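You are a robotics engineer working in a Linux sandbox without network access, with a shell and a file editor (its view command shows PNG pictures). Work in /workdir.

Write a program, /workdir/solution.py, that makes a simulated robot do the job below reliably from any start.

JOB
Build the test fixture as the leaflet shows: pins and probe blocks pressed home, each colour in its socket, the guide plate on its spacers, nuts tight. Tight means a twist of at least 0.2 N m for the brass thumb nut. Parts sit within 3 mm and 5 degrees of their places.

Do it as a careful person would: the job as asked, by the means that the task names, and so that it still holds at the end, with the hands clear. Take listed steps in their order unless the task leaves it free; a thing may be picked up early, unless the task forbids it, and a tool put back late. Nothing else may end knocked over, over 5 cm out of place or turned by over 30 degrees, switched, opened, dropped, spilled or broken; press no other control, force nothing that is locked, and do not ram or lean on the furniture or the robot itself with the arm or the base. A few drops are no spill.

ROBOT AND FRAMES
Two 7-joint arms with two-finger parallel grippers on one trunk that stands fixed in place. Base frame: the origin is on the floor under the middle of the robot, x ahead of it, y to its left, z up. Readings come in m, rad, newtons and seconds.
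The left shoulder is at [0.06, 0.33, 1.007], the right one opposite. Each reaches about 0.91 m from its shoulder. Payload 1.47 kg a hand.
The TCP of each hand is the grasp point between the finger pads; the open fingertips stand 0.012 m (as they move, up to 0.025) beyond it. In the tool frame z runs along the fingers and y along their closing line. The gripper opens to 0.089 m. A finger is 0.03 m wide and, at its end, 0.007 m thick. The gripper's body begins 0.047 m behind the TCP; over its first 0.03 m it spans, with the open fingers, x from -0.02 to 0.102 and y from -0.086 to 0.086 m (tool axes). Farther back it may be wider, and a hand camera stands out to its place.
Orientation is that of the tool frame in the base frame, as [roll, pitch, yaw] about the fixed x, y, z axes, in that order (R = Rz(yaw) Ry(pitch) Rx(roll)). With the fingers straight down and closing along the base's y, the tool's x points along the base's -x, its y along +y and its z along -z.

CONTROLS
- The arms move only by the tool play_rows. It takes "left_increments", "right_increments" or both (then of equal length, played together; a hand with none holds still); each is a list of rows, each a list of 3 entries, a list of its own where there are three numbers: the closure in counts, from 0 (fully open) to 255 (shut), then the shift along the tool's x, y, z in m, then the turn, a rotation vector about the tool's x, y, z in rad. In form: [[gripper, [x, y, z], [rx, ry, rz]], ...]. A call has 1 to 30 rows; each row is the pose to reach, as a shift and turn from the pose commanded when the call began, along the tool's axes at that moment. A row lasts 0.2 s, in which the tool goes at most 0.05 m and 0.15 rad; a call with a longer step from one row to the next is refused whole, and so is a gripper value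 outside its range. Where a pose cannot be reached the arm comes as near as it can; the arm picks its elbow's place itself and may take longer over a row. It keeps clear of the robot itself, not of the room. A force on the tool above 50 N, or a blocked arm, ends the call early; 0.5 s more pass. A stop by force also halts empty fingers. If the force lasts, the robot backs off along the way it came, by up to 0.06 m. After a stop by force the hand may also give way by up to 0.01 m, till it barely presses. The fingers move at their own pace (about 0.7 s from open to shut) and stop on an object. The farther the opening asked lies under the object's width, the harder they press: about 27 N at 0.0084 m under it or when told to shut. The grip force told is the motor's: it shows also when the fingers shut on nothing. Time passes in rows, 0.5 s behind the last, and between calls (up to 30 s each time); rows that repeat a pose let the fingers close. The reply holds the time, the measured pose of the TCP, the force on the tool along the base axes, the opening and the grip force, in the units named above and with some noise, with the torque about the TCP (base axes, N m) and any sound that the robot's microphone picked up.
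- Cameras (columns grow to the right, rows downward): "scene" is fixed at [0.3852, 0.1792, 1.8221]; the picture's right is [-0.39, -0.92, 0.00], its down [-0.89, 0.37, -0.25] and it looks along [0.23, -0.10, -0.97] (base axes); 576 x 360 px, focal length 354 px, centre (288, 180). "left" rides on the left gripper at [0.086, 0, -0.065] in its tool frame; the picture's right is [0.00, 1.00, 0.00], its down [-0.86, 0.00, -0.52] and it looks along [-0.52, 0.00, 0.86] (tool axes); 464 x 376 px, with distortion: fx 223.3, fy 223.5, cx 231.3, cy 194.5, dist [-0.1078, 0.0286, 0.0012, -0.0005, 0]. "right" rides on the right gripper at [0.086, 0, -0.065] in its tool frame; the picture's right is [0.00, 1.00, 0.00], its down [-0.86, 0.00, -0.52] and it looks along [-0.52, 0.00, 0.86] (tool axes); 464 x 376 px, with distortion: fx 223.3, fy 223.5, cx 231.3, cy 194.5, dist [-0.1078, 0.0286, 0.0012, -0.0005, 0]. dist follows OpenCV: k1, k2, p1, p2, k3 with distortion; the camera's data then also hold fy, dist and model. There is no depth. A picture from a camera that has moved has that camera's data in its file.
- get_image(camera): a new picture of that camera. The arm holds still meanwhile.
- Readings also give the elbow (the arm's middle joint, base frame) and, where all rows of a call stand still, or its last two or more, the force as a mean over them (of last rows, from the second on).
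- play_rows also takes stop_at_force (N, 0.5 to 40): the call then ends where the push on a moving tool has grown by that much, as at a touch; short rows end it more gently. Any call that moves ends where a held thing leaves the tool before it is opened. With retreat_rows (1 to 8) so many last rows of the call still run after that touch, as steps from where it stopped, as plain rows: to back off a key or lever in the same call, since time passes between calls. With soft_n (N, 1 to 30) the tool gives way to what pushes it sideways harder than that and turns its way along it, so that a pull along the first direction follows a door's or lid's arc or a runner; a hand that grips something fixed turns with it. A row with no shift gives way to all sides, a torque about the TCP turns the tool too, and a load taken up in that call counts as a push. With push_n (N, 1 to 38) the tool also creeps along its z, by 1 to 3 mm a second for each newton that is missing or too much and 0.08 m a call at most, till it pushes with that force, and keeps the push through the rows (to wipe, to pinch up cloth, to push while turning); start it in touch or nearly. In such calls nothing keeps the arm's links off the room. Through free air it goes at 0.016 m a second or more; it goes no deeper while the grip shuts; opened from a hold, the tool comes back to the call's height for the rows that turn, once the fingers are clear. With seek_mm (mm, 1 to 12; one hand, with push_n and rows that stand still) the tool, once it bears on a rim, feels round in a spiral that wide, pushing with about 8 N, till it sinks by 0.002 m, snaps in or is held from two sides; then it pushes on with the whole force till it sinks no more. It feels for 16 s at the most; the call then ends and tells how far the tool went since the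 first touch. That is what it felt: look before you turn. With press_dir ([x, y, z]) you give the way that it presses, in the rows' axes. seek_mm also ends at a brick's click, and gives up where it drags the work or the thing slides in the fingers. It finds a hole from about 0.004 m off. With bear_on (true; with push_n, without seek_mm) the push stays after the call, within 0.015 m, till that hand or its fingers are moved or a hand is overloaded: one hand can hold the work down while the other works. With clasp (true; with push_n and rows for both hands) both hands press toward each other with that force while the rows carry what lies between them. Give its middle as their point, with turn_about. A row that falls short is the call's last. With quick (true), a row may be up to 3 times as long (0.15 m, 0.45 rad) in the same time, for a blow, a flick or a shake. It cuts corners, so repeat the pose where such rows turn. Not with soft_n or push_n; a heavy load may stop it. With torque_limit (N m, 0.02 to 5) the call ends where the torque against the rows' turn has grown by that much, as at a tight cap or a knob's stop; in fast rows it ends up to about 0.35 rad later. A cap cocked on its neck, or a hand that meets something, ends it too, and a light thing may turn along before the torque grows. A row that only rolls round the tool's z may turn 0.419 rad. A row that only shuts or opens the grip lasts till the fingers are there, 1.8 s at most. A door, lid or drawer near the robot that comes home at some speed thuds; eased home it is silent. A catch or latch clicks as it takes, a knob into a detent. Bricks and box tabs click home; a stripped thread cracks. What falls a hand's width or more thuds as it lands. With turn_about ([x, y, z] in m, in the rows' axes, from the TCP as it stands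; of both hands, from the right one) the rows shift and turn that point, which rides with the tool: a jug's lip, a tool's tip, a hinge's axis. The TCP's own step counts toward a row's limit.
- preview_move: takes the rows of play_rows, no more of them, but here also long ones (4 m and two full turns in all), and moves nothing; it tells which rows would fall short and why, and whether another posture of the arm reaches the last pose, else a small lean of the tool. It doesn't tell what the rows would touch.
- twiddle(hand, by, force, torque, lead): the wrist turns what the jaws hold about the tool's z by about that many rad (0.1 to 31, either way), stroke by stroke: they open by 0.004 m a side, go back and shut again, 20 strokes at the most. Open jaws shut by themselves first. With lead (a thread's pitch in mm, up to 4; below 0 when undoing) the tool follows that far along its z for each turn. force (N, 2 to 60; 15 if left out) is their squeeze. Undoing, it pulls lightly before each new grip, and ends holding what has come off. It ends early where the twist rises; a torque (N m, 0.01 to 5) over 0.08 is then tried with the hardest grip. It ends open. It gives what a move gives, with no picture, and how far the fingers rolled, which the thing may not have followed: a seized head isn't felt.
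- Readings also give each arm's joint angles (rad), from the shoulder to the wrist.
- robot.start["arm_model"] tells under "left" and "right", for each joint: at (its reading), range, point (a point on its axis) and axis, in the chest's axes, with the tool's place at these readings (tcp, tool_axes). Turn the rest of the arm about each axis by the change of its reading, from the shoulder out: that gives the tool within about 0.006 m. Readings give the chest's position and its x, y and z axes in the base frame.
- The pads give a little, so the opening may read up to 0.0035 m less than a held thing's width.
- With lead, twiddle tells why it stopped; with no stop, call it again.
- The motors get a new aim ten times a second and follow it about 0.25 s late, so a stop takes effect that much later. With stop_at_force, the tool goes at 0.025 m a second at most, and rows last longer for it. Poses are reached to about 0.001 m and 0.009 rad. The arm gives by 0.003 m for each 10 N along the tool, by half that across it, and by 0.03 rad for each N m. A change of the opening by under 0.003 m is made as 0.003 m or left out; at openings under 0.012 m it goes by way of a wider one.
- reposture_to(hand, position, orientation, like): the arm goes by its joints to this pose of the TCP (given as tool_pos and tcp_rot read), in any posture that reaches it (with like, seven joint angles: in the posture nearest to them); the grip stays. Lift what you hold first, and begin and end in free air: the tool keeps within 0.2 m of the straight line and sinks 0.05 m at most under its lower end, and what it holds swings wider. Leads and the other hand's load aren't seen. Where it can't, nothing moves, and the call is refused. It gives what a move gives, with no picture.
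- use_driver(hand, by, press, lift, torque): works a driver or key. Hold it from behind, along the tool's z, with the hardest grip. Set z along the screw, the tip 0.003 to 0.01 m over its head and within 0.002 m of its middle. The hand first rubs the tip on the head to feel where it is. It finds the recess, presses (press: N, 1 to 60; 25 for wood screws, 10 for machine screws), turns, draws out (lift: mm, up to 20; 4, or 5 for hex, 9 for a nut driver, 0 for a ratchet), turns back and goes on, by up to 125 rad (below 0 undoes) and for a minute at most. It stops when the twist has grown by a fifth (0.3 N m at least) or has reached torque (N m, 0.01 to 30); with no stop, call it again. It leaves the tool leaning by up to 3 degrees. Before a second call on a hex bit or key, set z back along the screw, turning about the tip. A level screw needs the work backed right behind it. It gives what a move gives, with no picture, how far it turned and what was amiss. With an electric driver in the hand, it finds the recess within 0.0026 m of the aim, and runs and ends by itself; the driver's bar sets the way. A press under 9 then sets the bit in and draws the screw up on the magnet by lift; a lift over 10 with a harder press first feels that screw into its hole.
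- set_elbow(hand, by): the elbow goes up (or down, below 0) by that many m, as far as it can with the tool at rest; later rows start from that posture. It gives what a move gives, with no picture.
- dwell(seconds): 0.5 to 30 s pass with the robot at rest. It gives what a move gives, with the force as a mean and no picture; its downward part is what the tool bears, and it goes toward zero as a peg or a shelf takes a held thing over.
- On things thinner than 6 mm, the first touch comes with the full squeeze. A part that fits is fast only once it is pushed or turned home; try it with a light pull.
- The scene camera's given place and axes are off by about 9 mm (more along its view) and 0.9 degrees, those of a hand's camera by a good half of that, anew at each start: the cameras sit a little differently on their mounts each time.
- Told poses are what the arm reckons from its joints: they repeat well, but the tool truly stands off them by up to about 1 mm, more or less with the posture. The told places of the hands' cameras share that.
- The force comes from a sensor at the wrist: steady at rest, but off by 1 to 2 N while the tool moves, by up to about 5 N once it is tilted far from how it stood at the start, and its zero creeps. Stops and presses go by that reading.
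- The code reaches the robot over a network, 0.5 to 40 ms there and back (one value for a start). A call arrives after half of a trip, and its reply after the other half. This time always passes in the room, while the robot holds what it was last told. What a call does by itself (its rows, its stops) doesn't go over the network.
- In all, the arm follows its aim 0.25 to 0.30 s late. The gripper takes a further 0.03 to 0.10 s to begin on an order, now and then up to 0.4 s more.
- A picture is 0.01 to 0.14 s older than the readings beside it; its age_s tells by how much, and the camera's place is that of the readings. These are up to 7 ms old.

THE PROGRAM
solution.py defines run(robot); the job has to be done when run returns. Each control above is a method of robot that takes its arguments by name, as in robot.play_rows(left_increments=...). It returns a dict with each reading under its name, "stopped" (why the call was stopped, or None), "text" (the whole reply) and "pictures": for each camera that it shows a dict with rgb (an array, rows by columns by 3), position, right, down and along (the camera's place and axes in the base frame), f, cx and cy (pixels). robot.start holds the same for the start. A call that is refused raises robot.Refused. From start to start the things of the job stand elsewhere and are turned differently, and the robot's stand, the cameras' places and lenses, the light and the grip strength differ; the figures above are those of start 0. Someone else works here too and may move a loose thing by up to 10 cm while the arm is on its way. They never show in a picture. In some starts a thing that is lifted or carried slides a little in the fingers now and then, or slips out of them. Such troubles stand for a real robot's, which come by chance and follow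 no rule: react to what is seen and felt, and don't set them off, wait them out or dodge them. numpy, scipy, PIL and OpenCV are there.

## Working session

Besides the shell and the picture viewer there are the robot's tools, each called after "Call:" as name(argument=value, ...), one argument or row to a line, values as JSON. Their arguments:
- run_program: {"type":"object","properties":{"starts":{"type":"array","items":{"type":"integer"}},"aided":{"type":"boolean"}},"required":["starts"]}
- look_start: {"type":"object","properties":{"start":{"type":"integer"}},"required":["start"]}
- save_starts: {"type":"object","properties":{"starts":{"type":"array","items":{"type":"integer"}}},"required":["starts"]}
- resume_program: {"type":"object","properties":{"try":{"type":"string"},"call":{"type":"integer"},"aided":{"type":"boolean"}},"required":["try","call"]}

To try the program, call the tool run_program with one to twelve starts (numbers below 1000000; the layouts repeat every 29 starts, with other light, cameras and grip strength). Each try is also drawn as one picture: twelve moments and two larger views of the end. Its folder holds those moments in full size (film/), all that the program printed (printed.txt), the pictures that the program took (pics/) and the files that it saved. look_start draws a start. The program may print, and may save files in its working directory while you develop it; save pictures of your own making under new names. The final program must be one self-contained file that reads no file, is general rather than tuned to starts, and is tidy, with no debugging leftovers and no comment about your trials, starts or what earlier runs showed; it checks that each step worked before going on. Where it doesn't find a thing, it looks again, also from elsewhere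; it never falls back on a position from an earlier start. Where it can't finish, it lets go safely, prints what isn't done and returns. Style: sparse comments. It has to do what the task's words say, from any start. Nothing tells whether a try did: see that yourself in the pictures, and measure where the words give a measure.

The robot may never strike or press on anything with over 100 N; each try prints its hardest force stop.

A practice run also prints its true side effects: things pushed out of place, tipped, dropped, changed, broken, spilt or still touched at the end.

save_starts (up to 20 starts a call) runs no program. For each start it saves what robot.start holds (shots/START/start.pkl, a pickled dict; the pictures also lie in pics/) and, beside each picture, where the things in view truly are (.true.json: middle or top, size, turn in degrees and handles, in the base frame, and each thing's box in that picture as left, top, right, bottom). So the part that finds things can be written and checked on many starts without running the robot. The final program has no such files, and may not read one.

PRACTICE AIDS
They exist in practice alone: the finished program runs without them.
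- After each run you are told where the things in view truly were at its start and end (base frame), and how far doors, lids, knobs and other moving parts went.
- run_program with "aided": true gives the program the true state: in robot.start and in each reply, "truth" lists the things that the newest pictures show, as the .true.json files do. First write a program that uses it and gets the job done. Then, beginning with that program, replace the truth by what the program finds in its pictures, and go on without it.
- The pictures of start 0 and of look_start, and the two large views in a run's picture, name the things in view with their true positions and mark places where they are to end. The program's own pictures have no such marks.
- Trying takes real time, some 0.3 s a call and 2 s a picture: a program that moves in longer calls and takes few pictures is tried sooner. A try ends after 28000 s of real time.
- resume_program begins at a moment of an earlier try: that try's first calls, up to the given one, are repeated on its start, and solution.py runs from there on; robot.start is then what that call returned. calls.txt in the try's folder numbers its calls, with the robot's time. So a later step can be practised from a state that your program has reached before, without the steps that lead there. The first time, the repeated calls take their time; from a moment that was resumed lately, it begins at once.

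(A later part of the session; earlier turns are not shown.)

```bash
cd /workdir && cat src/h_scene.py
```

```text
class Unfinished(Exception):
    pass


def apart(a, b):
    return np.linalg.norm((a - b)[..., :2], axis=-1)


class Scene:
    """What is known of the bench, and the looks that keep it up to date."""

    def __init__(self, robot):
        self.robot, self.arms = robot, [Arm(robot, 'left'), Arm(robot, 'right')]
        self.fixture = self.tray = motion([0.6, 0, DECK_HEIGHT])
        self.leaflet = self.colours = self.clutter = self.clear = None
        self.loose, self.fitted, self.mishaps = [], [], []

    def at(self, x, y, z):
        return self.fixture @ motion(np.array([x, y, z]) * MM)

    def bodies(self, without=()):
        large = [(FIXTURE, self.fixture), (TRAY, self.tray)] + [(LEAFLET, self.leaflet)] * (self.leaflet is not None)
        return large + [(part.shape, part.pose) for part in self.loose + self.fitted if part not in without]

    def terrain(self, without=()):
        return Terrain(self.tray, self.bodies(without), self.clutter)

    def park(self, arm):
        if not arm.parked:
            arm.travel(shifted(leaning(-UP, arm.side * 0.8), arm.shoulder + [0.17, arm.side * 0.17, 0.05]), self.terrain())
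            arm.parked = True

    def use(self, arm):
        for other in self.arms:
            if other is not arm:
                self.park(other)

    def look_at(self, arms, target, span, **wishes):
        """Takes a picture of the target with the arm that is placed best, and returns that arm and its view."""
        terrain = self.terrain()
        options = [(*arm.vantage(target, span, terrain, **wishes), arm) for arm in arms]
        cost, pose, arm = min(options, key=lambda option: option[0] + 1.5 * option[2].parked)
        if cost < HOPELESS:
            self.use(arm)
            arm.travel(pose, terrain, None if len(arm.load) else STROKE)
        return arm, arm.look()

    def look_twice(self, target, span):
        arm, first = self.look_at(self.arms, target, span, aside=0.35)
        return [first, self.look_at([arm], target, span, sight=target - first.eye, aside=0.7)[1]]

    def overview(self):
        for arm in sorted(self.arms, key=lambda a: -a.side * a.pose[1, 3]):
            self.park(arm)
        picture = self.robot.get_image(camera='scene')['pictures']['scene']
        return View(picture, camera_pose(picture), np.eye(4))

    def sweep(self, arm, spun=1):
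        places = [(self.tray @ motion(np.array([x, arm.side * y, BOARD]) * MM))[:3, 3] for x, y, _ in SWEEP]
        return [self.look_at([arm], place, 0.26, spin=spun * row[2])[1] for place, row in zip(places, SWEEP)]

    def acquaint(self, arm):
        """Calibrates the arm's camera on the fixture and sweeps its half of the tray; None where they disagree."""
        told, views = arm.mount, []
        for span, aside, spin in ((0.26, 0, -1.7), (0.22, 0.6, -1.7), (0.22, 0.6, 0), (0.22, 0.6, 1.7)):
            search, turn = (20, 0) if views else (55, 6)
            views.append(self.look_at([arm], self.fixture[:3, 3], span, aside=aside, spin=spin)[1])
            align(views[-1], self.fixture, locate(FIXTURE, self.fixture, views[-1], search, turn))
            arm.mount, (self.fixture,) = calibrate(views, [(FIXTURE, self.fixture)], told, spread_of(search - 5, 8, 0, 4))
            self.tray = self.fixture
        log('   acquaint', arm.name, self.fixture[:3, 3], [round(agreement(FIXTURE, self.fixture, [view])[0], 2) for view in views])
        if min(agreement(FIXTURE, self.fixture, [view])[0] for view in views) < 0.42:
            arm.mount = told
            return None
        views += self.sweep(arm)
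        arm.mount, (self.fixture, self.tray) = calibrate(views, self.bodies()[:2], arm.mount, spread_of(3, 3, 0, 1))
        return views

    def find_kit(self, wide):
        """Finds the fixture and the tray, brings both arms into agreement on them and returns all views taken."""
        left, right = self.arms
        for attempt in range(5):
            view = self.look_at([self.arms[attempt % 2]], self.tray[:3, 3], 0.4)[1] if attempt > 1 else wide
            guess = find_deck(view)
            if guess is None:
                continue
            self.fixture = self.tray = guess
            first = self.acquaint(left)
            kit = self.fixture, self.tray
            second = first and self.acquaint(right)
            if second:
                offset = (kit[0] - self.fixture)[:3, 3]
                right.correct(offset)
                for view in second:
                    view.carrier = shifted(view.carrier, offset)
                self.fixture, self.tray = kit
                return first + second
        raise Unfinished('the fixture was not found')

    def find_leaflet(self, views):
        def looks():
            yield from views[::-1]
            for y in (-80, -220, 60, -20, 200):
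                yield self.look_at(self.arms, self.at(200, y, -20)[:3, 3], 0.33, sight=np.array([0.6, 0, -0.8]))[1]
        readings = []
        for reading in filter(None, (read_leaflet(view, self.tray) for view in looks())):
            self.leaflet, self.colours = reading
            if self.colours in readings:
                break
            readings.append(self.colours)
        if not readings:
            raise Unfinished('the leaflet could not be read')

    def survey(self):
        wide = self.overview()
        views = self.find_kit(wide)
        align(wide, self.fixture, locate(FIXTURE, self.fixture, wide, 55, 4))
        calibrate([wide], self.bodies()[:2], wide.mount, spread_of(0, 0, 0, 0))
        self.find_leaflet(views)
        self.clutter, self.clear = find_clutter([wide] + views, self.tray, self.leaflet)
        self.loose = list(filter(None, [find_plate([wide] + views[4:10], self.tray)]))
        self.recognise(views, self.tray[:3, 3], 0.6)

    def recognise(self, views, spot, radius, close=False):
        """Renews what is known of the small loose parts around the spot."""
        small = [part for part in self.loose if part.form is not PLATE]
        near = [part for part in small if apart(part.place, spot) < radius + 10 * MM and (close or not part.sure)]
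        ground = Terrain(self.tray, self.bodies(small))
        points = np.argwhere(self.clear) * CELL + ground.origin
        points = points[(apart(points, spot[:2]) < radius) & (points[:, 0] < self.tray[0, 3] + 0.28)]
        points = np.c_[points, ground.height(points, -20) + 10 * MM]
        points = points[ground.height(points, 8) < self.fixture[2, 3] + 0.065]
        found = detect(views, points, ground, self.bodies(near), [part for part in near if part.sure])
        for part in found:
            clearly = part.share > part.form.enough + 0.06 + 0.1 * (self.astray(part) > 0)
            part.sure = part.fresh = close and (part.sure or clearly)
        found = [part for part in found if part.sure or not close]
        for part in near:
            shown = apart(part.place, spot) < radius - 10 * MM and any(view.shows(part.place[None])[0] for view in views)
            if shown or any(apart(part.place, other.place) < 15 * MM for other in found):
                self.loose.remove(part)
        self.loose += found
        log('   seen', [(p.name, ((p.place - self.fixture[:3, 3]) * 1e3).round().tolist(), round(float(p.share), 2)) for p in found if p.share])

    def examine(self, part):
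        if part.form is not PLATE:
            self.recognise(self.look_twice(part.place, 0.14), part.place, 45 * MM, close=True)
            return
        found = find_plate(self.look_twice(part.place, 0.27), self.tray)
        self.loose.remove(part)
        if found:
            found.sure = found.fresh = True
            self.loose.append(found)

    def search_around(self, spot):
        """Looks for a part that has fallen or been moved."""
        spot = np.r_[spot[:2], self.terrain().height(spot, -20)]
        self.recognise(self.look_twice(spot, 0.25), spot, 0.135)

    def search_again(self, name, spun):
        views = [view for arm in sorted(self.arms, key=lambda a: a.parked) for view in self.sweep(arm, spun)]
        if name == 'plate':
            self.loose += filter(None, [find_plate(views, self.tray)])
            return
        for part in self.loose:
            part.sure = False
        self.recognise(views, self.tray[:3, 3], 0.6)

    def astray(self, part):
        """How far the part lies beyond the tray's surroundings."""
        outside = np.abs(carry(inverse(self.tray), part.place)[0] - TRAY.middle[0]) - TRAY.half[0]
        return max(outside[:2].max() - 30 * MM, 0)

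    def promise(self, part, name, goal):
        """How good a lead this is for a part of that name that is wanted at the goal."""
        likely = min(part.share / part.form.enough, 1.5) / 4 + 0.2 * part.sure - 4 * self.astray(part)
        trouble = sum(apart(part.place, place) < 12 * MM for place in self.mishaps)
        return (part.name == name) * (1 + part.fresh - 0.6 * apart(part.place, goal) - 0.35 * trouble) + likely

    def find(self, name, goal):
        """A loose part of this name that has just been seen from close by."""
        for spun in (-1, 1, -2, None):
            for _ in range(14):
                leads = [part for part in self.loose if part.name == name or not part.sure and name != 'plate' != part.name]
                lead = max(leads, key=lambda part: self.promise(part, name, goal), default=None)
                if lead is None or self.promise(lead, name, goal) < -0.15:
                    break
                if lead.fresh:
                    return lead
                self.examine(lead)
                if lead in self.loose:
                    self.loose.remove(lead)
            if spun:
                self.search_again(name, spun)
        raise Unfinished(f'no loose {name} was found')

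    def confirm(self, part, view, spread=spread_of(1.5, 0.2, 1, 3)):
        """The part as the view shows it near its supposed pose, or None where it is not there."""
        bodies = self.bodies([part])
        if view.shows(carry(part.pose, part.form.hull), bodies).mean() < 0.25:
            return part
        evidence = Evidence(part.place, {view: 0}, bodies)
        pose = evidence.refine(part.form, part.pose, spread)
        share = evidence.rate(part.form, pose)[0]
        keep('confirm', view, part, bodies)
        log('   confirm', part.name, ((pose - part.pose)[:3, 3] * 1e3).round(1), (twist(pose @ inverse(part.pose)) / DEG).round(1), round(share, 2))
        return Part(part.name, pose, share) if share > part.form.still_there else None

    def follow_fixture(self, arm, view, held=()):
        """Moves the fixture, which stands loose, and all that is on it to where the view shows it; returns the change."""
        bodies = [*self.bodies(), *held]
        seen = fit(FIXTURE, self.fixture, [view], (6, 4, 2, 1), spread_of(2, 0.4, 0, 0.7), bodies)
        share, length = agreement(FIXTURE, seen, [view], bodies)
        log('   fixture', ((seen - self.fixture)[:3, 3] * 1e3).round(1), (twist(seen) / DEG).round(2), round(share, 2), round(length))
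        if length > 800 and share < 0.3:
            view = self.look_at([arm], self.fixture[:3, 3], 0.28, aside=0.3)[1]
            seen = locate(FIXTURE, self.fixture, view, 110, 20, 5)
            share, length = agreement(FIXTURE, seen, [view], self.bodies()[2:])
        if length < 800 or share < 0.3:
            return np.eye(4)
        change = shifted(seen, (self.fixture - seen)[2, 3] * UP) @ inverse(self.fixture)
        for part in self.fitted + [part for part in self.loose if part.place[2] > self.fixture[2, 3]]:
            part.pose = change @ part.pose
        self.fixture = change @ self.fixture
        return change
```

```bash
cd /workdir && cat src/i_plan.py
```

```text
# For each form in its seat: its height over the deck and how far it sinks in (mm), the push (N), the tool's lean (degrees).
SEATS = {PIN: (18, 9, 4, 92), BLOCK: (16, 8, 20, 26), SPACER: (16, STUD_TOP, 5, 46), PLATE: (32, 20, 8, 16), NUT: (53, 7, 5, 92)}
# For the push fits: the opening that sets the fingertips on the shoulder, and its height over the deck when home (mm).
SHOULDERS = {PIN: (4.2, 25), BLOCK: (13, 24)}
SHANK = 4.2 * MM


def about(axis, degrees):
    return motion(0, np.multiply.outer(degrees, axis) * DEG)


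def hold_at(width, pitch, across, deep):
    """The tool closing along y, pitched from straight down, with its tip so many mm past the origin."""
    return about(Y, pitch) @ frame(X, -UP) @ motion(np.multiply.outer(across * MM, X) + np.multiply.outer(deep * MM - fingertip(width), UP))


def shank_holds(pitch, past):
    """Holds on a pin's shank with the fingers' corner just over its shoulder, on which it bears if the pin slips."""
    holds = hold_at(SHANK, -pitch, 15 + 0 * pitch, 0 * pitch)
    return shifted(holds, np.multiply.outer(-past * np.cos(2 * pitch * DEG), X) * MM + 9.5 * MM * UP)


@cache
def holds_of(form, by):
    """Poses of the tool in the part's frame that grip it by its sides, ends or shank, their costs and the width gripped."""
    if by == 'shank':
        pitch, past = grid((0, 15, 30, 45, 60, 70, 75, 80, 83, 86, 90), np.arange(0.5, 5, 1)).T
        costs = 0.3 * (3.5 - past).clip(0)
        return (form.turns[:, None] @ shank_holds(pitch, past)).reshape(-1, 4, 4), np.tile(costs, len(form.turns)), SHANK
    if by == 'ends':
        stations, width = motion((form.head - form.foot) / 2 * UP, np.pi / 2 * X)[None], form.head + form.foot
        contact, least, gain = level_shifts(1, 1)[:, [0, 2, 1]], 0.99, 1
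    else:
        stations, width = form.turns @ motion(form.handle), 2 * form.half[1]
        contact = grid(np.linspace(-0.95, 0.95, 12) if form is BLOCK else [0], [0], np.linspace(-0.95, 0.95, 20)) * form.half
        least, gain = 0.15 if form is BLOCK else 0.45, max(form.half[2] / (11 * MM), 1)
    pitch, across, deep = grid(np.r_[-180:180:10, -15, -5, 5, 15], np.arange(-12, 13, 4), np.r_[-5:8:1.5, 9, 12]).T
    holds, tip = hold_at(width, pitch, across, deep), fingertip(width)
    pads = carry(inverse(holds), contact)
    cover = gain * ((np.abs(pads[..., 0]) < 13.5 * MM) & (pads[..., 2] < tip - 1.4 * MM)).mean(1)
    costs = 4 * (1 - cover).clip(0) ** 2 + 0.5 * (across / 12) ** 2 + 0.1 * (5 - deep).clip(0) * (gain == 1)
    good = cover > least
    if form is PLATE:
        good &= carry(holds, grid((-15 * MM, 15 * MM), [0], [tip]))[..., 2].min(1) > 1.5 * MM - form.half[2]
        stations = np.concatenate([stations, stations @ about(UP, 180)])
    return (stations[:, None] @ holds[good]).reshape(-1, 4, 4), np.tile(costs[good], len(stations)), width


def crowding(terrain, tools, opening):
    """0 where the hand has ample room, growing as it has less, and HOPELESS where it has too little."""
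    fingers, body = hand_skin(opening, 4)
    costs = np.zeros(len(tools))
    for points, margin, least, ample, weight in ((fingers[::11], 2, 1.2, 2, 0), (body[::11], 6, 5, 6, 0), (body, 6, 5, 15, 1),
                                                 (fingers, 2, 1.2, 2.5, 0.3), (fingers[::2], 4, -99, 0, 0.6)):
        for some in np.array_split(np.flatnonzero(costs < HOPELESS), len(tools) // 400 + 1):
            gap = terrain.gap(tools[some], points, margin) / MM
            costs[some] += HOPELESS * (gap < least) + weight * ((ample - gap) / min(ample - least, 10)).clip(0, 1)
    return costs


def way_back(tools):
    """The direction between the pads that is nearest to upright."""
    return unit(UP - tools[..., :3, 1] * tools[..., 2:3, 1])


class Berth:
    """Poses in which a part can be put down, and what each costs until the part is home."""

    def __init__(self, poses, sink=0, force=0, lean=92, home=False):
        self.poses, self.costs = poses, np.zeros(len(poses))
        self.sink, self.force, self.lean, self.home = sink * MM, force, lean * DEG, home

    def efforts(self, arm, holds):
        """The costs of putting the part down with each hold in each pose, room aside."""
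        tools = self.poses @ holds[:, None]
        lean = angle(tools[..., :3, 2], -UP)
        costs = np.full(lean.shape, float(HOPELESS))
        costs[lean < self.lean] = arm.strain(tools[lean < self.lean])
        return costs + self.costs + self.home * (lean / self.lean) ** 2


class Plan:
    """The cheapest next move that brings a part nearer to its seat: onto it, upright onto the deck, or onto the tray.

    Without a seat, the part is only set aside on the tray.
    """

    def __init__(self, scene, part, seat, failures=0):
        self.scene, self.part, self.form, self.seat, self.terrain = scene, part, part.form, seat, scene.terrain([part])
        self.whim, self.mood = min(0.7 * failures, 4), np.random.default_rng(failures).normal(size=12) * np.tile([2, 2, 4, 60], 3)
        self.turns = np.concatenate([self.form.turns @ about(X, flip) for flip in (0, 180)[:1 + self.form.reversible]])
        height, *fitting = SEATS[self.form]
        self.berths = [Berth(scene.at(*seat, height) @ self.turns, *fitting, home=True) if seat else self.spots()]
        self.later = [(3, Plan.sites), (7, Plan.spots)][self.form is PIN:] if seat and self.form is not PLATE else []
        self.cost = HOPELESS / 2
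        self.arm = self.hold = self.width = self.opening = self.berth = self.target = self.rake = None
        self.skew = np.eye(4)

    def sites(self):
        sites = [self.scene.at(*site, self.form.foot / MM) for site in SITES]
        turns = about(UP, np.arange(0, 360, 15)) if self.form is BLOCK else self.turns
        free = [site @ turns for site in sites if self.terrain.gap(site, self.form.hull, 6) > -MM]
        return Berth(np.reshape(free, (-1, 4, 4)))

    def spots(self):
        now = shifted(self.part.pose, -self.part.place)
        rest = min(levelled(self.form, now) @ self.form.turns, key=lambda pose: distance(pose, now))
        rests = np.array({PIN: [frame(UP, X)], NUT: [np.eye(4), frame(UP, X)]}.get(self.form, [rest]))
        rests = shifted(rests, -carry(rests, self.form.skin)[..., 2].min(1)[:, None] * UP)
        spots = carry(self.scene.tray, grid(np.arange(-140, 115, 20), np.arange(-335, 340, 20), [BOARD]) * MM)
        spots = spots[(self.terrain.height(spots, 22) < spots[:, 2] + MM) & (apart(spots, self.part.place) > 40 * MM)]
        costs = sum(self.terrain.height(spots, margin) > spots[:, 2] + above * MM for margin, above in ((30, 1), (45, 1), (60, 40)))
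        costs = costs + 3 * apart(spots, self.scene.at(-100, 0, 0)[:3, 3])
        chosen = []
        for k in np.argsort(costs):
            if len(chosen) < 24 // len(rests) and (apart(spots[k], spots[chosen]) > 35 * MM).all():
                chosen.append(k)
        spot, yaw, rest = grid(chosen, np.arange(0, 360, 20), range(len(rests))).astype(int).T
        poses = shifted(about(UP, yaw) @ rests[rest], spots[spot])
        free = self.terrain.gap(poses, self.form.hull, 6) > -MM
        berth = Berth(poses[free], lean=55)
        berth.costs += (costs[spot] + 2 * rest)[free]
        return berth

    def onward(self, poses):
        """For each resting pose, the cost of the easiest move on to one of the berths known so far."""
        if self.form is PIN:
            width, usual = SHANK, shank_holds(np.array([80, 86, 90]), np.array([0.5, 2.5, 3.5]))
        else:
            usual = (0, 0, 5), (10, 0, 4), (-10, 0, 4), (20, 4, 3), (-20, -4, 3), (-80, 4, 4), (-90, 12, 4)
            width = 2 * self.form.half[1]
            usual = hold_at(width, *np.transpose(usual))
        holds = (self.form.turns[:, None] @ usual).reshape(-1, 4, 4)
        tools = poses @ holds[:, None]
        level = (tools[..., 2, 2] < -0.93) & (np.abs(tools[..., 2, 1]) < 0.13)
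        room, costs = crowding(self.terrain, tools[level], width + 12 * MM), []
        used = level.any(1)
        for arm, berth in product(self.scene.arms, self.berths):
            taking = np.full(level.shape, float(HOPELESS))
            taking[level] = room + arm.strain(tools[level])
            putting = berth.efforts(arm, holds[used])
            putting[putting < 12] += self.room((berth.poses @ holds[used, None])[putting < 12], width)
            costs.append((taking[used] + putting.min(1)[:, None]).min(0, initial=HOPELESS))
        return 3 + np.min(costs, 0)

    def room(self, tools, width):
        """The crowding of the hand as it puts the part down and lets go."""
        return 0.7 * sum(crowding(self.terrain, tools, width + more * MM) for more in (0, 8))

    def each_berth(self, floor):
        """The berths that could still beat the best move so far; the dearer ones are worked out when needed."""
        yield from self.berths
        while self.later and self.later[0][0] + floor < self.cost:
            berth = self.later.pop(0)[1](self)
            if len(berth.poses):
                berth.costs += self.onward(berth.poses).clip(max=25)
                self.berths.append(berth)
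                yield berth

    def consider(self, takings, holds, width, openings, failures=()):
        """Pairs the holds, at their costs for each arm, with the poses of all berths and keeps the best pair."""
        for berth in self.each_berth(min(taking.min() for taking in takings.values())):
            if berth.home and self.form is PIN and width > SHANK:
                continue
            count = len(berth.poses)
            doubt = sum(2.5 * (distance(berth.poses, failed) < 0.5) + 2 * (apart(berth.poses[:, :3, 3], failed[:3, 3]) < 10 * MM)
                        for failed in failures)
            for arm, taking in takings.items():
                usable = np.argsort(taking)[:min((taking + berth.costs.min() < self.cost).sum(), 120000 // count)]
                cameras = (self.part.pose @ holds[usable, None])[..., :3, 0], (berth.poses @ holds[usable, None])[..., :3, 0]
                totals = (taking[usable, None] + berth.efforts(arm, holds[usable]) + doubt + 0.15 * angle(*cameras)).ravel()

                def surcharge(some):
                    return self.room(berth.poses[some % count] @ holds[usable[some // count]], width)
                cost, best = cheapest(np.where(totals < self.cost, totals, HOPELESS), surcharge)
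                if cost < self.cost:
                    self.cost, self.arm, self.berth, self.target = cost, arm, berth, berth.poses[best % count]
                    self.hold, self.opening, self.width = holds[usable[best // count]], openings[usable[best // count]], width

    def pickings(self, by='sides', skew=np.eye(4)):
        """What the holds that there is room for cost each arm, the holds, the width and the openings to come with.

        With a skew, the part is left to turn by that much as the fingers close on it.
        """
        holds, costs, width = holds_of(self.form, by)
        tools = self.part.pose @ skew @ holds
        costs = costs + 6 * tools[:, 2, 1] ** 2 + HOPELESS * ((tools[:, 2, 2] > -0.55) | (np.abs(tools[:, 2, 1]) > 0.6))
        costs[costs < HOPELESS] += crowding(self.terrain, tools[costs < HOPELESS], width) / 2
        holds, tools, costs = (each[costs < HOPELESS / 2] for each in (holds, tools, costs))
        terrain, spare = (self.terrain, [12, 6]) if distance(skew, np.eye(4)) < 0.1 else (self.scene.terrain(), [24, 15])
        openings = width + np.array(spare) * MM
        room = np.array([crowding(terrain, tools, opening) for opening in openings]) + [[0], [0.8]]
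        askew = np.abs(tools[:, 2, 1]) > 0.1
        room[:, askew] += crowding(self.terrain, shifted(tools[askew], 15 * MM * way_back(tools[askew])), openings[1]) / 2
        return self.takings(tools, costs + room.min(0)), holds, width, openings[room.argmin(0)]

    def takings(self, tools, costs):
        """What the poses cost each arm. After failures a whim is added, so that something else is tried."""
        costs = costs + self.whim * (1 + np.sin(tools[:, :3].reshape(-1, 12) @ self.mood))
        return {arm: costs + 0.7 * arm.parked + arm.strain(tools) for arm in self.scene.arms}

    def consider_rakes(self):
        """A sweep of the shut fingertips against the top of a part that is hemmed in, to push it into the open."""
        part, terrain, skin = self.part, self.terrain, carry(self.part.pose, self.form.skin)
        level = skin[:, 2].max() - 3 * MM
        crest = skin[skin[:, 2] > level]
        way, length = grid(np.arange(0, 360, 15) * DEG, np.array([14, 25, 38]) * MM).T
        ways, shifts = heading(way), heading(way) * length[:, None]
        gaps = np.array([terrain.gap(shifted(part.pose, share * shifts), self.form.skin, 1) for share in np.linspace(0, 1, 7)])
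        ends = terrain.rested(shifted(part.pose, shifts), self.form.skin)
        afar = np.min([apart(ends[:, :3, 3], arm.shoulder + 0.7 * X) for arm in self.scene.arms], 0)
        gains = np.minimum(self.onward(ends) + 40 * length, 20 + 80 * (afar - afar.min())) + 1500 * (gaps[0] - gaps.min(0) - MM).clip(0)
        gains += sum(terrain.height(ends[:, :3, 3], margin) > level - 6 * MM for margin in (15, 22))
        yaw, pitch = grid(np.arange(0, 360, 15), np.arange(-45, 46, 15)).T
        tools = about(UP, yaw) @ hold_at(0, pitch, 0 * yaw, 0 * yaw)
        tips = carry(tools, grid((-15 * MM, 15 * MM), (-6.6 * MM, 6.6 * MM), [fingertip(0)]))
        lowest = tips[..., 2:] < tips[..., 2:].min(1, keepdims=True) + MM
        middles = (tips * lowest).sum(1) / lowest.sum(1)
        back = ((tips - middles[:, None]) * lowest @ ways.T).max(1) - ((crest - crest.mean(0)) @ ways.T).min(0) + 5 * MM
        places = np.r_[crest.mean(0)[:2], level] - middles[:, None] - back[..., None] * ways
        starts = shifted(tools[:, None], places).reshape(-1, 4, 4)
        sweeps, whole_scene = np.tile(shifts + 5 * MM * ways, (len(tools), 1)), self.scene.terrain()

        def surcharge(some):
            room = [crowding(terrain, shifted(starts[some], share * sweeps[some]), 0) for share in (0.35, 0.7, 1)]
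            return np.max(room, 0) + crowding(whole_scene, starts[some], 0)
        for arm, taking in self.takings(starts, (10 + gains + np.abs(pitch[:, None]) / 30).ravel()).items():
            taking += arm.strain(shifted(starts, sweeps))
            cost, best = cheapest(np.where(taking < self.cost, taking, HOPELESS), surcharge)
            if cost < self.cost:
                self.cost, self.arm, self.opening, self.rake = cost, arm, 0.0, sweeps[best]
                self.hold, self.skew = inverse(part.pose) @ starts[best], np.eye(4)

    def choose(self):
        grips = ['shank'] * (self.form is PIN) + ['sides']
        ways = [(extra, by, turn) for extra, turn in ((0, 0), (4, 15), (4, -15), (6, 30), (6, -30)) for by in grips]
        ways = ways[:1] if self.form is PLATE else ways + [(9 if self.form is BLOCK else 5, 'ends', 0)]
        for extra, by, turn in ways:
            skew, best = about(self.part.pose[2, :3], turn), self.cost
            if extra + 3 < self.cost and self.terrain.gap(self.part.pose @ skew, self.form.skin, 0) > -3 * MM - (turn == 0):
                takings, *rest = self.pickings(by, skew)
                if len(rest[0]):
                    self.consider({arm: taking + extra for arm, taking in takings.items()}, *rest)
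                self.skew = skew if self.cost < best else self.skew
        if self.cost > 20 and self.form is not PLATE:
            list(self.each_berth(0))
            self.consider_rakes()
        return self
```

```bash
cd /workdir && cat src/j_work.py src/k_run.py
```

```text
HOVER = 45 * MM
LEAD = 1.25 * MM
NUT_OPENING, NUT_HOME, NUT_TORQUE = 34 * MM, 46, 0.32


def approach(scene, plan):
    """Brings the open hand down around the part, and tells whether it got there."""
    arm, part, hold = plan.arm, plan.part, plan.skew @ plan.hold
    back = way_back(part.pose @ hold)
    scene.use(arm)
    if not arm.travel(shifted(part.pose @ hold, HOVER * back), scene.terrain(), plan.opening):
        return False
    seen = scene.confirm(part, arm.look())
    if seen is None or apart(seen.place, part.place) > 4 * MM:
        return False
    part.pose = shifted(part.pose, (seen.place - part.place) * [1, 1, 0])
    tool = part.pose @ hold
    arm.move(shifted(tool, 32 * MM * back))
    if arm.move(tool, stop_at_force=5):
        arm.move(shifted(arm.pose, 0.7 * MM * back))
    log('   approach off', ((arm.pose - tool)[:3, 3] * 1e3).round(1))
    return (arm.pose - tool)[:3, 3] @ back < 2.5 * MM


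def withdraw(arm, way=HOVER):
    arm.move(shifted(arm.aim, way * way_back(arm.aim)))
    if arm.off_aim() > 3:
        arm.settle()


def holding(plan):
    return abs(plan.arm.opening - plan.width) < min(3.5 * MM, plan.width / 2)


def take(scene, plan):
    """Grips the part and lifts it, or rakes it into the open; tells whether the hand now holds it."""
    arm, part = plan.arm, plan.part
    if approach(scene, plan):
        if plan.rake is not None:
            start = arm.pose
            arm.move(shifted(arm.aim, plan.rake), stop_at_force=6)
            part.pose = shifted(part.pose, 0.8 * (arm.pose - start)[:3, 3])
        else:
            arm.set_grip(plan.width - 9 * MM)
            if holding(plan):
                part.pose = part.pose @ plan.skew
                slip = (inverse(part.pose @ plan.hold) @ arm.pose)[:3, 3] * [1, 0, 1]
                plan.hold = plan.hold @ motion(slip)
                arm.load = carry(inverse(plan.hold), part.form.hull)
                scene.loose.remove(part)
                withdraw(arm, 25 * MM)
                return True
            part.sure = False
            arm.set_grip(plan.opening)
    withdraw(arm)
    return False


def hold_seen(plan, view):
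    """The hold as the hand's camera shows it, given the height at which the part was gripped."""
    part, inside = plan.part, copy(view)
    inside.carrier = part.pose @ plan.hold
    seen = fit(part.shape, part.pose, [inside], (8, 5, 3, 2, 1), spread_of(1.5, 0.15, 1.5 if part.form.square else 3, 2))
    share = agreement(part.shape, seen, [inside])[0]
    keep('hand', view, Part(part.name, view.carrier @ inverse(plan.hold)), [])
    log('   in hand', ((view.carrier @ inverse(inside.carrier) @ (seen - part.pose))[:3, 3] * 1e3).round(1), (twist(seen @ inverse(part.pose)) / DEG).round(1), round(share, 2))
    return inverse(seen) @ inside.carrier if share > 0.8 * part.form.enough else plan.hold


def bear_down(arm, tool, steps, depth):
    """Takes steps of a push (N) and a sway along x and y (mm) around the tool pose, till a snap or this height over it."""
    idle, snaps, across = arm.force, arm.snaps, np.cross(tool[:3, 1], UP)
    for push, x, y in steps:
        force = arm.force - idle
        step = (tool - arm.pose)[:3, 3] + (x * across + y * tool[:3, 1] + 0.3 * force) * MM
        step[2] = np.clip(0.7 * (force[2] - push), -5, 3) * MM
        aim = nudged(arm.aim, np.r_[step, 0.7 * twist(tool @ inverse(arm.pose))])
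        if arm.play([aim] * 2) or arm.snaps > snaps or arm.pose[2, 3] < tool[2, 3] + depth:
            break
        log('      lean', (twist(arm.pose @ inverse(tool)) / DEG).round(1))


def press(arm, tool):
    """Pushes towards the tool pose till something snaps in, swaying because it only does so when straight."""
    sway = 0, 0, 1.5, 3, 0, -1.5, -3, 0
    bear_down(arm, tool, [*product([19], (0, 0, 0) + sway, [0]), *product([30], sway, [0])], -8 * MM)


def lower(plan):
    """Lets the held part down into its berth, and tells whether it got there."""
    arm, berth, tool, snaps = plan.arm, plan.berth, plan.target @ plan.hold, plan.arm.snaps

    def above():
        return (arm.pose - tool)[2, 3] / MM

    def beneath():
        return shifted(tool, (arm.pose - tool)[:3, 3] * [1, 1, 0])
    arm.move(shifted(tool, (berth.sink + 5 * MM) * UP))
    arm.settle()
    arm.move(shifted(tool, -6 * MM * UP), stop_at_force=4)
    log('   lowered', round(above(), 1), ((arm.pose - tool)[:2, 3] * 1e3).round(1))
    if not berth.home:
        return above() < 6 and holding(plan)
    if plan.form is PIN:
        if above() > 7:
            spiral = heading(np.arange(14) * 1.2) * np.linspace(0, 2.6, 14)[:, None]
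            bear_down(arm, tool, [(berth.force, x, y) for x, y, _ in spiral], 6.3 * MM)
            log('   felt', round(above(), 1), ((arm.pose - tool)[:2, 3] * 1e3).round(1))
        if above() < 8.5 and holding(plan):
            press(arm, beneath())
        arm.play([shifted(arm.pose, MM * UP)] * 2)
    elif above() > max(3, berth.sink / MM - 8) and holding(plan):
        arm.play([arm.aim] * 3, push_n=berth.force, press_dir=(-arm.pose[2, :3]).tolist(), seek_mm=3)
    for _ in range(4):
        if 3 < above() < berth.sink / MM - 9 and holding(plan):
            arm.move(shifted(beneath(), -4 * MM * UP), stop_at_force=6)
    log('   pressed', round(above(), 1), ((arm.pose - tool)[:2, 3] * 1e3).round(1), arm.snaps - snaps)
    plan.part.fast = arm.snaps > snaps
    return plan.part.fast or above() < {PIN: 1, BLOCK: 5.5}.get(plan.form, 3) and holding(plan)


def let_go(scene, plan, pose):
    arm, part = plan.arm, plan.part
    arm.set_grip(plan.width + 8 * MM)
    arm.load = arm.load[:0]
    part.pose = pose
    scene.loose.append(part)
    withdraw(arm)
    seen = scene.confirm(part, arm.look())
    part.fresh = part.fast or seen is not None
    if seen and not part.fast:
        part.pose = shifted(pose, (seen.place - part.place) * [1, 1, 0])


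def deliver(scene, plan):
    """Carries the held part to its berth, or to another if need be; tells whether it got there."""
    arm, part, failures = plan.arm, plan.part, []
    for _ in range(7):
        arrived = arm.travel(shifted(plan.target @ plan.hold, (plan.berth.sink + 12 * MM) * UP), plan.terrain)
        if not holding(plan):
            break
        view, planned, change = arm.look(), plan.target @ plan.hold, np.eye(4)
        plan.hold = hold_seen(plan, view)
        arm.load = carry(inverse(plan.hold), part.form.hull)
        if plan.target[2, 3] > scene.fixture[2, 3]:
            change = scene.follow_fixture(arm, view, [(part.shape, arm.pose @ inverse(plan.hold))])
        plan.target = change @ plan.target
        tool = plan.target @ plan.hold
        if arrived and distance(arm.aim, view.carrier) < 0.5 > distance(planned, tool) and apart(planned.T[3], tool.T[3]) < 6 * MM:
            if lower(plan):
                let_go(scene, plan, plan.target)
                return True
            if not holding(plan):
                break
            failures.append(plan.target)
            withdraw(arm, plan.berth.sink + 12 * MM)
        revised = Plan(scene, part, plan.seat)
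        revised.consider({arm: np.zeros(1)}, plan.hold[None], plan.width, [plan.opening], failures)
        plan = revised if revised.arm else plan
        log('   revised', round(revised.cost, 1), plan.target[:3, 3])
    put_back(scene, plan)
    return False


def put_back(scene, plan):
    """Returns the held part to where it lay, or looks for it where it has fallen."""
    arm = plan.arm
    if holding(plan):
        plan.berth, plan.target = Berth(plan.part.pose[None]), plan.part.pose
        arm.travel(shifted(plan.part.pose @ plan.hold, 20 * MM * UP), scene.terrain())
    if holding(plan):
        lower(plan)
        let_go(scene, plan, arm.pose @ inverse(plan.hold))
    else:
        arm.load, arm.aim = arm.load[:0], arm.pose
        withdraw(arm)
        scene.search_around((arm.pose @ inverse(plan.hold))[:3, 3])


def press_home(scene, part, seat):
    """Presses on the shoulder of a part that stands loose in its seat, and tells whether it is now home."""
    gap, height = np.array(SHOULDERS[part.form]) * MM
    pitches = np.arange(-15, 16, 5)
    holds = hold_at(gap, pitches, 0 * pitches, -7 * np.abs(np.tan(pitches * DEG)))
    tools = (shifted(scene.at(*seat, 0), height * UP) @ part.form.turns[:, None] @ holds).reshape(-1, 4, 4)
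    terrain, opening = scene.terrain([part]), gap + (14 if part.form is PIN else 0) * MM
    costs = crowding(terrain, tools, opening) + 25 * angle(tools[:, :3, 2], -UP) ** 2
    costs = {arm: costs + arm.strain(tools) + arm.parked + 0.03 * distance(arm.aim, tools) for arm in scene.arms}
    arm = min(costs, key=lambda arm: costs[arm].min())
    tool, snaps = tools[costs[arm].argmin()], arm.snaps
    scene.use(arm)
    if not arm.travel(shifted(tool, 35 * MM * UP), scene.terrain(), opening):
        return False
    tool = scene.follow_fixture(arm, arm.look()) @ tool
    if apart(tool.T[3], arm.pose.T[3]) > 6 * MM:
        return False
    arm.move(shifted(tool, 25 * MM * UP))
    if not arm.move(shifted(tool, 8 * MM * UP), stop_at_force=4) and arm.settle():
        arm.set_grip(0 if part.form is PIN else gap)
        press(arm, tool)
        log('   shoulder', round((arm.pose - tool)[2, 3] * 1e3, 1), arm.snaps - snaps)
        part.fast = arm.snaps > snaps or abs(arm.pose[2, 3] - tool[2, 3]) < 2 * MM and arm.force[2] > 20
        arm.play([shifted(arm.pose, MM * UP)] * 2, [arm.grip, opening])
    withdraw(arm, 40 * MM)
    return part.fast


def stance(scene, nut):
    """The arm and hold that run the nut down soonest, the turns between which they work, and the turn of a row."""
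    turns, terrain, width, options = np.arange(0, 720, 5), scene.terrain([nut]), 2 * NUT.half[1], []
    for pitch in (0, 6, -6, 12, -12, 18, -18, 24, -24):
        hold = hold_at(width, pitch, 0, 5 - 15 * abs(np.sin(pitch * DEG)))
        tools = motion(np.r_[nut.place[:2], scene.fixture[2, 3] + NUT_HOME * MM]) @ about(UP, -turns) @ hold
        free = np.tile(crowding(terrain, tools[:72], NUT_OPENING) < HOPELESS, 2)
        for arm in scene.arms:
            ends = np.flatnonzero(np.r_[True, ~free | (arm.strain(tools) > 0.8), True])
            longest = np.diff(ends).argmax()
            first, last = ends[longest] * 5 * DEG, min(ends[longest + 1] - 2, ends[longest] + 62) * 5 * DEG
            step = 0.14 if pitch else 0.4
            if last > first + 0.3:
                options.append((4 / (last - first) + 0.4 / step + 0.2 * arm.parked + 0.03 * abs(pitch), arm, hold, first, last, step))
    if not options:
        raise Unfinished('a nut is out of reach')
    return min(options, key=lambda option: option[0])[1:]


def tighten(scene, nut, stud):
    """Turns the nut in strokes till it resists, then to its torque; tells whether it is tight."""
    arm, hold, first, last, step = stance(scene, nut)
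    log('>> stance', arm.name, np.round([angle(hold[:3, 2], -UP) / DEG, first, last], 2))
    centre, turn, total = nut.place.copy(), first, 0.0

    def tool(turn, start=None):
        return motion(centre - (0 if start is None else LEAD * (turn - start) / (2 * np.pi)) * UP, -turn * UP) @ hold

    def between(start, end):
        return np.linspace(start, end, int(abs(end - start) / step) + 2)[1:]
    scene.use(arm)
    arm.travel(shifted(tool(first), HOVER * UP), scene.terrain(), NUT_OPENING)
    scene.follow_fixture(arm, arm.look())
    centre[:2] = scene.at(*stud, 0)[:2, 3]
    arm.travel(shifted(tool(first), 25 * MM * UP), scene.terrain())
    tight = False
    if not arm.move(tool(first), stop_at_force=6) or arm.pose[2, 3] < tool(first)[2, 3] + 3 * MM:
        while total < 22 * np.pi and not tight:
            rows = [arm.aim, *paced(straight(arm.aim, tool(turn))), *map(tool, between(turn, first)), tool(first), tool(first)]
            arm.play(rows, [NUT_OPENING] * (len(rows) - 1) + [0])
            if abs(arm.opening - 2 * NUT.half[1]) > 4 * MM:
                break
            resisted = arm.play([tool(each, first) for each in between(first, last)], torque_limit=0.13)
            middle = (first + last) / 2
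            turn = middle - twist(arm.pose @ inverse(tool(middle)))[2]
            total += max(turn - first, 0.5)
            centre[2] = max(centre[2] - LEAD * (turn - first) / (2 * np.pi), scene.fixture[2, 3] + NUT_HOME * MM)
            if resisted or total > 15 * np.pi:
                tight = 'rose to the torque' in (arm.twiddle(by=0.6, lead=LEAD / MM, torque=NUT_TORQUE) or '')
        arm.set_grip(NUT_OPENING)
    withdraw(arm)
    nut.pose = motion(centre)
    log('   turns', round(total / 6.283, 2), tight)
    return tight


def seated(scene, part, seat):
    off = inverse(scene.at(*seat, SEATS[part.form][0])) @ part.pose
    upright = abs(off[2, 2]) if part.form.reversible else off[2, 2]
    return np.linalg.norm(off[:2, 3]) < 3.5 * MM and abs(off[2, 3]) < 10 * MM and upright > np.cos(12 * DEG)


def carry_out(scene, plan):
    for part in scene.loose:
        part.fresh = False
    log('>> plan', plan.part.name, ((plan.part.place - scene.fixture[:3, 3]) * 1e3).round(), describe(plan))
    return plan.arm is not None and take(scene, plan) and deliver(scene, plan)


def set_aside(scene, lead):
    """Carries a part to an open spot on the tray."""
    for failures in range(3):
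        scene.examine(lead)
        lead = min(scene.loose, key=lambda part: apart(part.place, lead.place) + (not part.fresh), default=lead)
        if not lead.fresh or carry_out(scene, Plan(scene, lead, None, failures).choose()):
            return


def clear_ahead(scene, steps):
    """Sets aside the parts that would be hard to get at once the fixture has grown."""
    def near(part):
        x, y, _ = carry(inverse(scene.fixture), part.place)[0] / MM
        return x > -100 and abs(y) < 175 and part.form is not PLATE
    for lead in filter(near, list(scene.loose)):
        if lead in scene.loose and lead.name == 'unknown':
            scene.examine(lead)
    for part in filter(near, list(scene.loose)):
        turn = max((k for k, (name, _) in enumerate(steps) if name == part.name), default=0)
        if part in scene.loose and turn > 1:
            future = copy(scene)
            future.fitted = [Part(name, scene.at(*seat, SEATS[FORMS[name]][0])) for name, seat in steps[:turn]]
            takings = Plan(future, part, steps[turn][1]).pickings()[0]
            ease = min(np.min(taking, initial=HOPELESS) for taking in takings.values())
            log('   ahead', part.name, ((part.place - scene.fixture[:3, 3]) * 1e3).round(), round(ease, 1))
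            if ease > 4:
                set_aside(scene, part)


def fit_part(scene, name, seat):
    """Brings a part of this name into the seat, move by move, makes it fast and returns it."""
    failures = cleared = 0
    for _ in range(18):
        part = scene.find(name, scene.at(*seat, 0)[:3, 3])
        if seated(scene, part, seat):
            fasten = {PIN: press_home, BLOCK: press_home, NUT: tighten}.get(part.form)
            if part.fast or fasten is None or fasten(scene, part, seat):
                scene.loose.remove(part)
                scene.fitted.append(part)
                return part
            part.fresh, failures = False, failures + 1
            if part.form is NUT and failures > 4:
                break
            if part.form is NUT or failures % 3:
                continue
        plan = Plan(scene, part, seat, failures).choose()
        others = [other for other in scene.loose if other is not part and other.form is not PLATE]
        other = min(others, key=lambda other: apart(other.place, part.place), default=part)
        if plan.cost > 24 and cleared < 3 and 0 < apart(other.place, part.place) < 65 * MM:
            set_aside(scene, other)
            cleared += 1
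        elif not carry_out(scene, plan):
            scene.mishaps += [part.place] * (plan.rake is None)
            failures += 1
    raise Unfinished(f'a {name} could not be fitted')


def steps_of(colours):
    blocks = [(colour + ' block', socket) for colour in COLOURS for socket, shown in zip(SOCKETS, colours) if shown == colour]
    return ([('pin', bush) for bush in BUSHES] + blocks + [('spacer', stud) for stud in STUDS]
            + [('plate', (0, 0))] + [('nut', stud) for stud in STUDS])


def assemble(scene, steps):
    """Works through the steps, taking each off the list when it is done."""
    clear_ahead(scene, steps)
    while steps:
        snapshot(scene, len(scene.fitted))
        fit_part(scene, *steps[0])
        steps.pop(0)
    snapshot(scene, len(scene.fitted))
    for nut, stud in zip(scene.fitted[-4:], STUDS):
        if not any(tighten(scene, nut, stud) for _ in range(2)):
            raise Unfinished('a nut did not stay tight')
def stand_down(scene):
    """Puts down whatever a hand still holds and takes both hands clear."""
    for arm in sorted(scene.arms, key=lambda arm: arm.parked):
        with suppress(scene.robot.Refused):
            arm.aim = arm.pose
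            if len(arm.load):
                arm.move(shifted(arm.aim, -0.2 * UP), stop_at_force=4)
                arm.set_grip(arm.opening + 8 * MM)
                arm.load = arm.load[:0]
                withdraw(arm)
            scene.park(arm)


def run(robot):
    scene, steps = Scene(robot), None
    try:
        scene.survey()
        steps = steps_of(scene.colours)
        assemble(scene, steps)
        print('The fixture is built.')
    except Exception as trouble:
        left = 'all parts' if steps is None else ', '.join(name for name, _ in steps) or 'the last check of the nuts'
        print(f'Stopped: {trouble}. Not done: {left}.')
    stand_down(scene)
```

```bash
cd /workdir && cat q1.py dev_tail.py dev_full.py lg.sh; ls data | head -80 | tr '\n' ' '
```

```text
from dv import *
import sys,copy
STUCK=[]
def mkscene(n,seed=0):
    if os.path.exists(f'data/snap{n}.pkl'):
        sc=restore(f'data/snap{n}.pkl',None); known=[(p.name,p.pose,p.share) for p in sc.loose]; K=sc.fixture
    else:
        sc=Scene(FakeRobot()); K=true_kit(n); sc.fixture=sc.tray=K
        sc.leaflet=sc.at(215,-80,-7)@motion(0,-LEAFLET_LEAN*Y); known=pickle.load(open(f'data/s{n}.pkl','rb')) if os.path.exists(f'data/s{n}.pkl') else []
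    sc.colours=[dict(b='blue',r='red',y='yellow')[c] for c in 'brbybrryy']
    T=json.load(open(f'shots/{n}/pics/000_scene.true.json'))['things']; rnd=np.random.default_rng(seed)
    sc.loose=[Part('plate',sc.at(55,256.3,-34))]; G=sc.terrain()
    for t in T:
        w=t['name'].split(); name=w[0]+' block' if w[-1]=='block' else w[-1]
        if name not in FORMS or name=='plate': continue
        c=np.array(t['centre']); f=FORMS[name]
        k=[p for nm,p,_ in known if nm==name and np.linalg.norm(p[:3,3]-c)<.012]
        if k: sc.loose.append(Part(name,k[0])); continue
        best=None
        for yaw in ([t['yaw']+180] if f is BLOCK and t['tilt']==90 else [])+list(rnd.uniform(0,360,30)):
            p=motion(c,Rotation.from_euler('ZY',[yaw,t['tilt']],degrees=True).as_rotvec())
            p=p@motion(-(f.head-f.foot)/2*UP); g=abs(G.gap(p,f.skin,0))
            if best is None or g<best[0]-.0007: best=g,p
        sc.loose.append(Part(name,G.rested(best[1],f.skin))); sc.loose[-1].guess=1
    nuts=sorted([(s,p) for nm,p,s in known if nm=='nut' and s>.5 and min(apart(p[:3,3],q.place) for q in sc.loose)>.018],key=lambda k:-k[0])
    sc.loose+=[Part('nut',p) for s,p in nuts[:4]]
    return sc
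def go(n):
    sc=mkscene(n); out=[]; tt=0; moves=0; worst=0
    steps=[('pin',b) for b in BUSHES]+[(c+' block',s) for c in COLOURS for s,k in zip(SOCKETS,sc.colours) if k==c]+[('spacer',s) for s in STUDS]+[('plate',(0,0))]+[('nut',s) for s in STUDS]
    def aside(scene,part):
        txt=f'   aside {part.name} {((part.place-sc.fixture[:3,3])*1e3).round()[:2]}'
        for k in range(3):
            P=Plan(scene,part,None).choose(); txt+=' '+describe(P,V)
            if P.arm is None: break
            if P.rake is None: part.pose=P.target; break
            part.pose=P.terrain.rested(shifted(part.pose,P.rake-5*MM*unit(P.rake)),part.form.skin)
        out.append(txt)
    import dv; dv.set_aside=aside; clear_ahead(sc,steps)
    for name,seat in steps:
        if not any(p.name==name for p in sc.loose): continue
        part=min([p for p in sc.loose if p.name==name],key=lambda p:apart(p.place,sc.at(*seat,0)[:3,3])); txt=''; odd=False
        where=((part.place-sc.fixture[:3,3])*1e3).round()[:2].astype(int).tolist()
        for k in range(6):
            t0=time.time(); P=Plan(sc,part,seat); ok=P.choose().arm; tt+=time.time()-t0
            if not ok: txt+=f' STUCK'; odd=True; break
            for a in sc.arms: a.parked=a is not P.arm
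            txt+=' '+describe(P,V); moves+=1
            if P.rake is not None: part.pose=P.terrain.rested(shifted(part.pose,P.rake-5*MM*unit(P.rake)),part.form.skin); txt+=str((P.rake[:2]*1e3).round()); odd=True; continue
            berth=P.berth; part.pose=P.target; odd|=P.cost>17 or berth.home and P.cost>7 or k>2
            if berth.home: break
        else: odd=True
        part.pose=sc.at(*seat,SEATS[part.form][0]-7.5*(name=='nut'))
        sc.loose.remove(part); sc.fitted.append(part)
        if odd or V: out.append('   '+'?'*hasattr(part,'guess')+f'{name} {where}->{seat}:{txt}')
    return '\n'.join([f'{n} {sc.fixture[:2,3]} moves {moves} cpu {tt:.0f} mem {__import__("resource").getrusage(0).ru_maxrss>>10}']+out)
V='v' in sys.argv
if __name__=='__main__':
    for n in sys.argv[1:]:
        if n!='v': print(go(int(n)),flush=True)
import pickle as _pickle, time as _time, traceback as _tb, zlib as _zlib
np.set_printoptions(precision=4, suppress=True, linewidth=200, legacy='1.25')
_LOG = open('log.txt', 'a'); _KEPT = open('kept.pkl', 'ab'); _SPY = [None]
def log(*a):
    print(*a, file=_LOG); _LOG.flush()
class Spy:
    def __init__(s, robot, n=0):
        s._r = robot; s.start = robot.start; s.Refused = robot.Refused; s.n = n; s.truth = robot.start.get('truth'); s.t0 = _time.time(); s.t = 0; _SPY[0] = s
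    def __getattr__(s, name):
        f = getattr(s._r, name)
        def call(**kw):
            try: r = f(**kw)
            except s.Refused as e:
                log('  REFUSED', name, e); raise
            s.n += 1; s.t = r.get('t', s.t)
            if r.get('truth'): s.truth = r['truth']
            hand = kw.get('hand') or kw.get('camera') or ('left' if 'left_increments' in kw else 'right')
            short = ' '.join(str(len(v)) if 'increments' in k else f'{k}={np.round(v, 2) if not isinstance(v, str) else v}' for k, v in kw.items() if k not in ('hand', 'camera'))
            if name == 'get_image': log(f'  #{s.n} pic {hand}'); return r
            log(f"  #{s.n} t={s.t:.0f} {hand[0]} {name[:4]} {short} p={r.get(hand + '_tool_pos')} op={r.get(hand + '_opening')} F={r.get(hand + '_contact_force')} q={np.round(r.get(hand + '_joint angles', 0), 1).tolist()}", (r.get('stopped') or '')[:170], r.get('heard') or '')
            return r
        return call
def pack(view, truth=None):
    return dict(rgb=view.rgb.astype(np.uint8), carrier=view.carrier, focal=view.focal, centre=view.centre, dist=view.dist, mount=view.mount,
                fingers=view.fingers and view.fingers.prisms, truth=truth)
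def _named(bodies):
    names = {FIXTURE: 'FIXTURE', TRAY: 'TRAY', LEAFLET: 'LEAFLET', PLATE.shape: 'PLATE.shape', PIN.shape: 'PIN.shape', BLOCK.shape: 'BLOCK.shape', NUT.shape: 'NUT.shape', SPACER.shape: 'SPACER.shape'}
    return [(names[s], p) for s, p in bodies]
def keep(tag, view, part, bodies):
    s = _SPY[0]; near = [t for t in s.truth or [] if np.linalg.norm(t['centre'] - part.place) < .025 and part.name.split()[0] in t['name']]
    _pickle.dump(dict(tag=tag, n=s.n, view=pack(view, s.truth), name=part.name, pose=part.pose, bodies=_named(bodies)), _KEPT); _KEPT.flush()
    if near:
        mid = carry(part.pose, np.array([[0, 0, (part.form.head - part.form.foot) / 2]]))[0]
        log('      truth', tag, ((near[0]['centre'] - mid) * 1e3).round(1), 'tilt', near[0]['tilt'], 'vs', round(float(np.degrees(np.arccos(part.pose[2, 2].clip(-1, 1))))))
def snapshot(scene, tag):
    s = _SPY[0]; parts = lambda ps: [(p.name, p.pose, p.share, p.sure, p.fresh) for p in ps]
    state = dict(n=s.n, fixture=scene.fixture, tray=scene.tray, leaflet=scene.leaflet, colours=scene.colours, clutter=scene.clutter, clear=scene.clear, loose=parts(scene.loose), fitted=parts(scene.fitted),
                 arms=[{k: v for k, v in vars(a).items() if k not in ('robot', 'reply')} for a in scene.arms])
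    open(f'snap_{tag}.pkl', 'wb').write(_zlib.compress(_pickle.dumps(state), 1)); log(f'== {tag} call {s.n} t={s.t:.0f} real={_time.time() - s.t0:.0f}')
def restore(path, robot):
    d = _pickle.loads(_zlib.decompress(open(path, 'rb').read())); scene = Scene.__new__(Scene); scene.robot = robot; scene.arms = []
    for a in d.pop('arms'):
        arm = Arm.__new__(Arm); vars(arm).update(a); arm.robot = robot; arm.snaps = 0; scene.arms.append(arm)
    for k in ('loose', 'fitted'):
        ps = []
        for name, pose, share, sure, fresh in d[k]:
            p = Part(name, pose, share); p.sure, p.fresh = sure, fresh; ps.append(p)
        d[k] = ps
    n = d.pop('n'); vars(scene).update(d); scene.mishaps = []
    if hasattr(robot, 'n'): robot.n = n
    return scene
def describe(P, full=True):
    if P.arm is None: return 'NONE'
    hd = P.hold; g = inverse(hd)[:3, 3]; al = np.degrees(np.arccos(-hd[2, 2].clip(-1, 1))) * np.sign(hd[2, 0] + 1e-9); w = P.width or P.opening - .006
    kind = 'RAKE' if P.rake is not None else 'G' if P.berth.home else 'R' if P.berth.lean < 1 else 'S'
    return f"{P.arm.name[0]}{kind}{P.cost:.1f}" + 'END' * bool(abs(hd[2, 1]) > .9 and P.rake is None) + (f'skew{np.degrees(np.linalg.norm(twist(P.skew))):.0f}' if distance(P.skew, np.eye(4)) > .1 else '') + (f"[a{al:.0f} x{g[0]*1e3:.0f} d{(fingertip(w)-g[2])*1e3:.0f}{'t' if P.opening < w + .008 else ''}]" if full else '')
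def run(robot):
    import json
    cfg = json.load(open('/workdir/cfg.json')); spy = Spy(robot); steps = None
    try:
        if cfg.get('snap'):
            scene = restore('/workdir/' + cfg['snap'], spy)
        else:
            scene = Scene(spy); scene.survey()
        steps = [s for k, s in enumerate(steps_of(scene.colours)) if k not in cfg.get('skip', [])][len(scene.fitted):][:cfg.get('steps', 99)]
        assemble(scene, steps)
        snapshot(scene, 'end')
        for arm in scene.arms: scene.park(arm)
    except Exception as e:
        log(_tb.format_exc()); print('FAILED', repr(e)[:200])
    print('left', steps and len(steps), 't', round(spy.t), 'real', round(_time.time() - spy.t0))
#!/bin/bash
# usage: lg.sh run from to  -> compact log
sed -n "/^== $2 /,/^== ${3:-zzz} /p" runs/$1/log.txt | grep -v "spot \|pic \|set_\|truth " | sed 's/ q=\[[^]]*\]//; s/stopped in row [0-9]* ([a-z]* hand): //; s/; the commanded.*one//; s/the force on the tool changed.*/FORCE/; s/press_dir=\[[^]]*\] //' | cut -c1-${W:-150} | if [ -z "$V" ]; then grep -v "^  #"; else cat; fi
0.pkl 1.pkl 10.pkl 11.pkl 12.pkl 13.pkl 14.pkl 15.pkl 16.pkl 19.pkl 2.pkl 20.pkl 25.pkl 3.pkl 4.pkl 5.pkl 6.pkl 7.pkl 8.pkl 9.pkl log12.txt log13.txt log14.txt log15.txt log16.txt log19.txt log20.txt log25.txt log3.txt log9.txt p12.pkl p13.pkl p14.pkl p15.pkl p16.pkl p19.pkl p20.pkl p25.pkl p3.pkl p9.pkl s1.pkl s10.pkl s11.pkl s12.pkl s13.pkl s14.pkl s15.pkl s16.pkl s19.pkl s20.pkl s25.pkl s3.pkl s4.pkl s5.pkl s6.pkl s7.pkl s8.pkl s9.pkl snap0.pkl snap2.pkl 
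```

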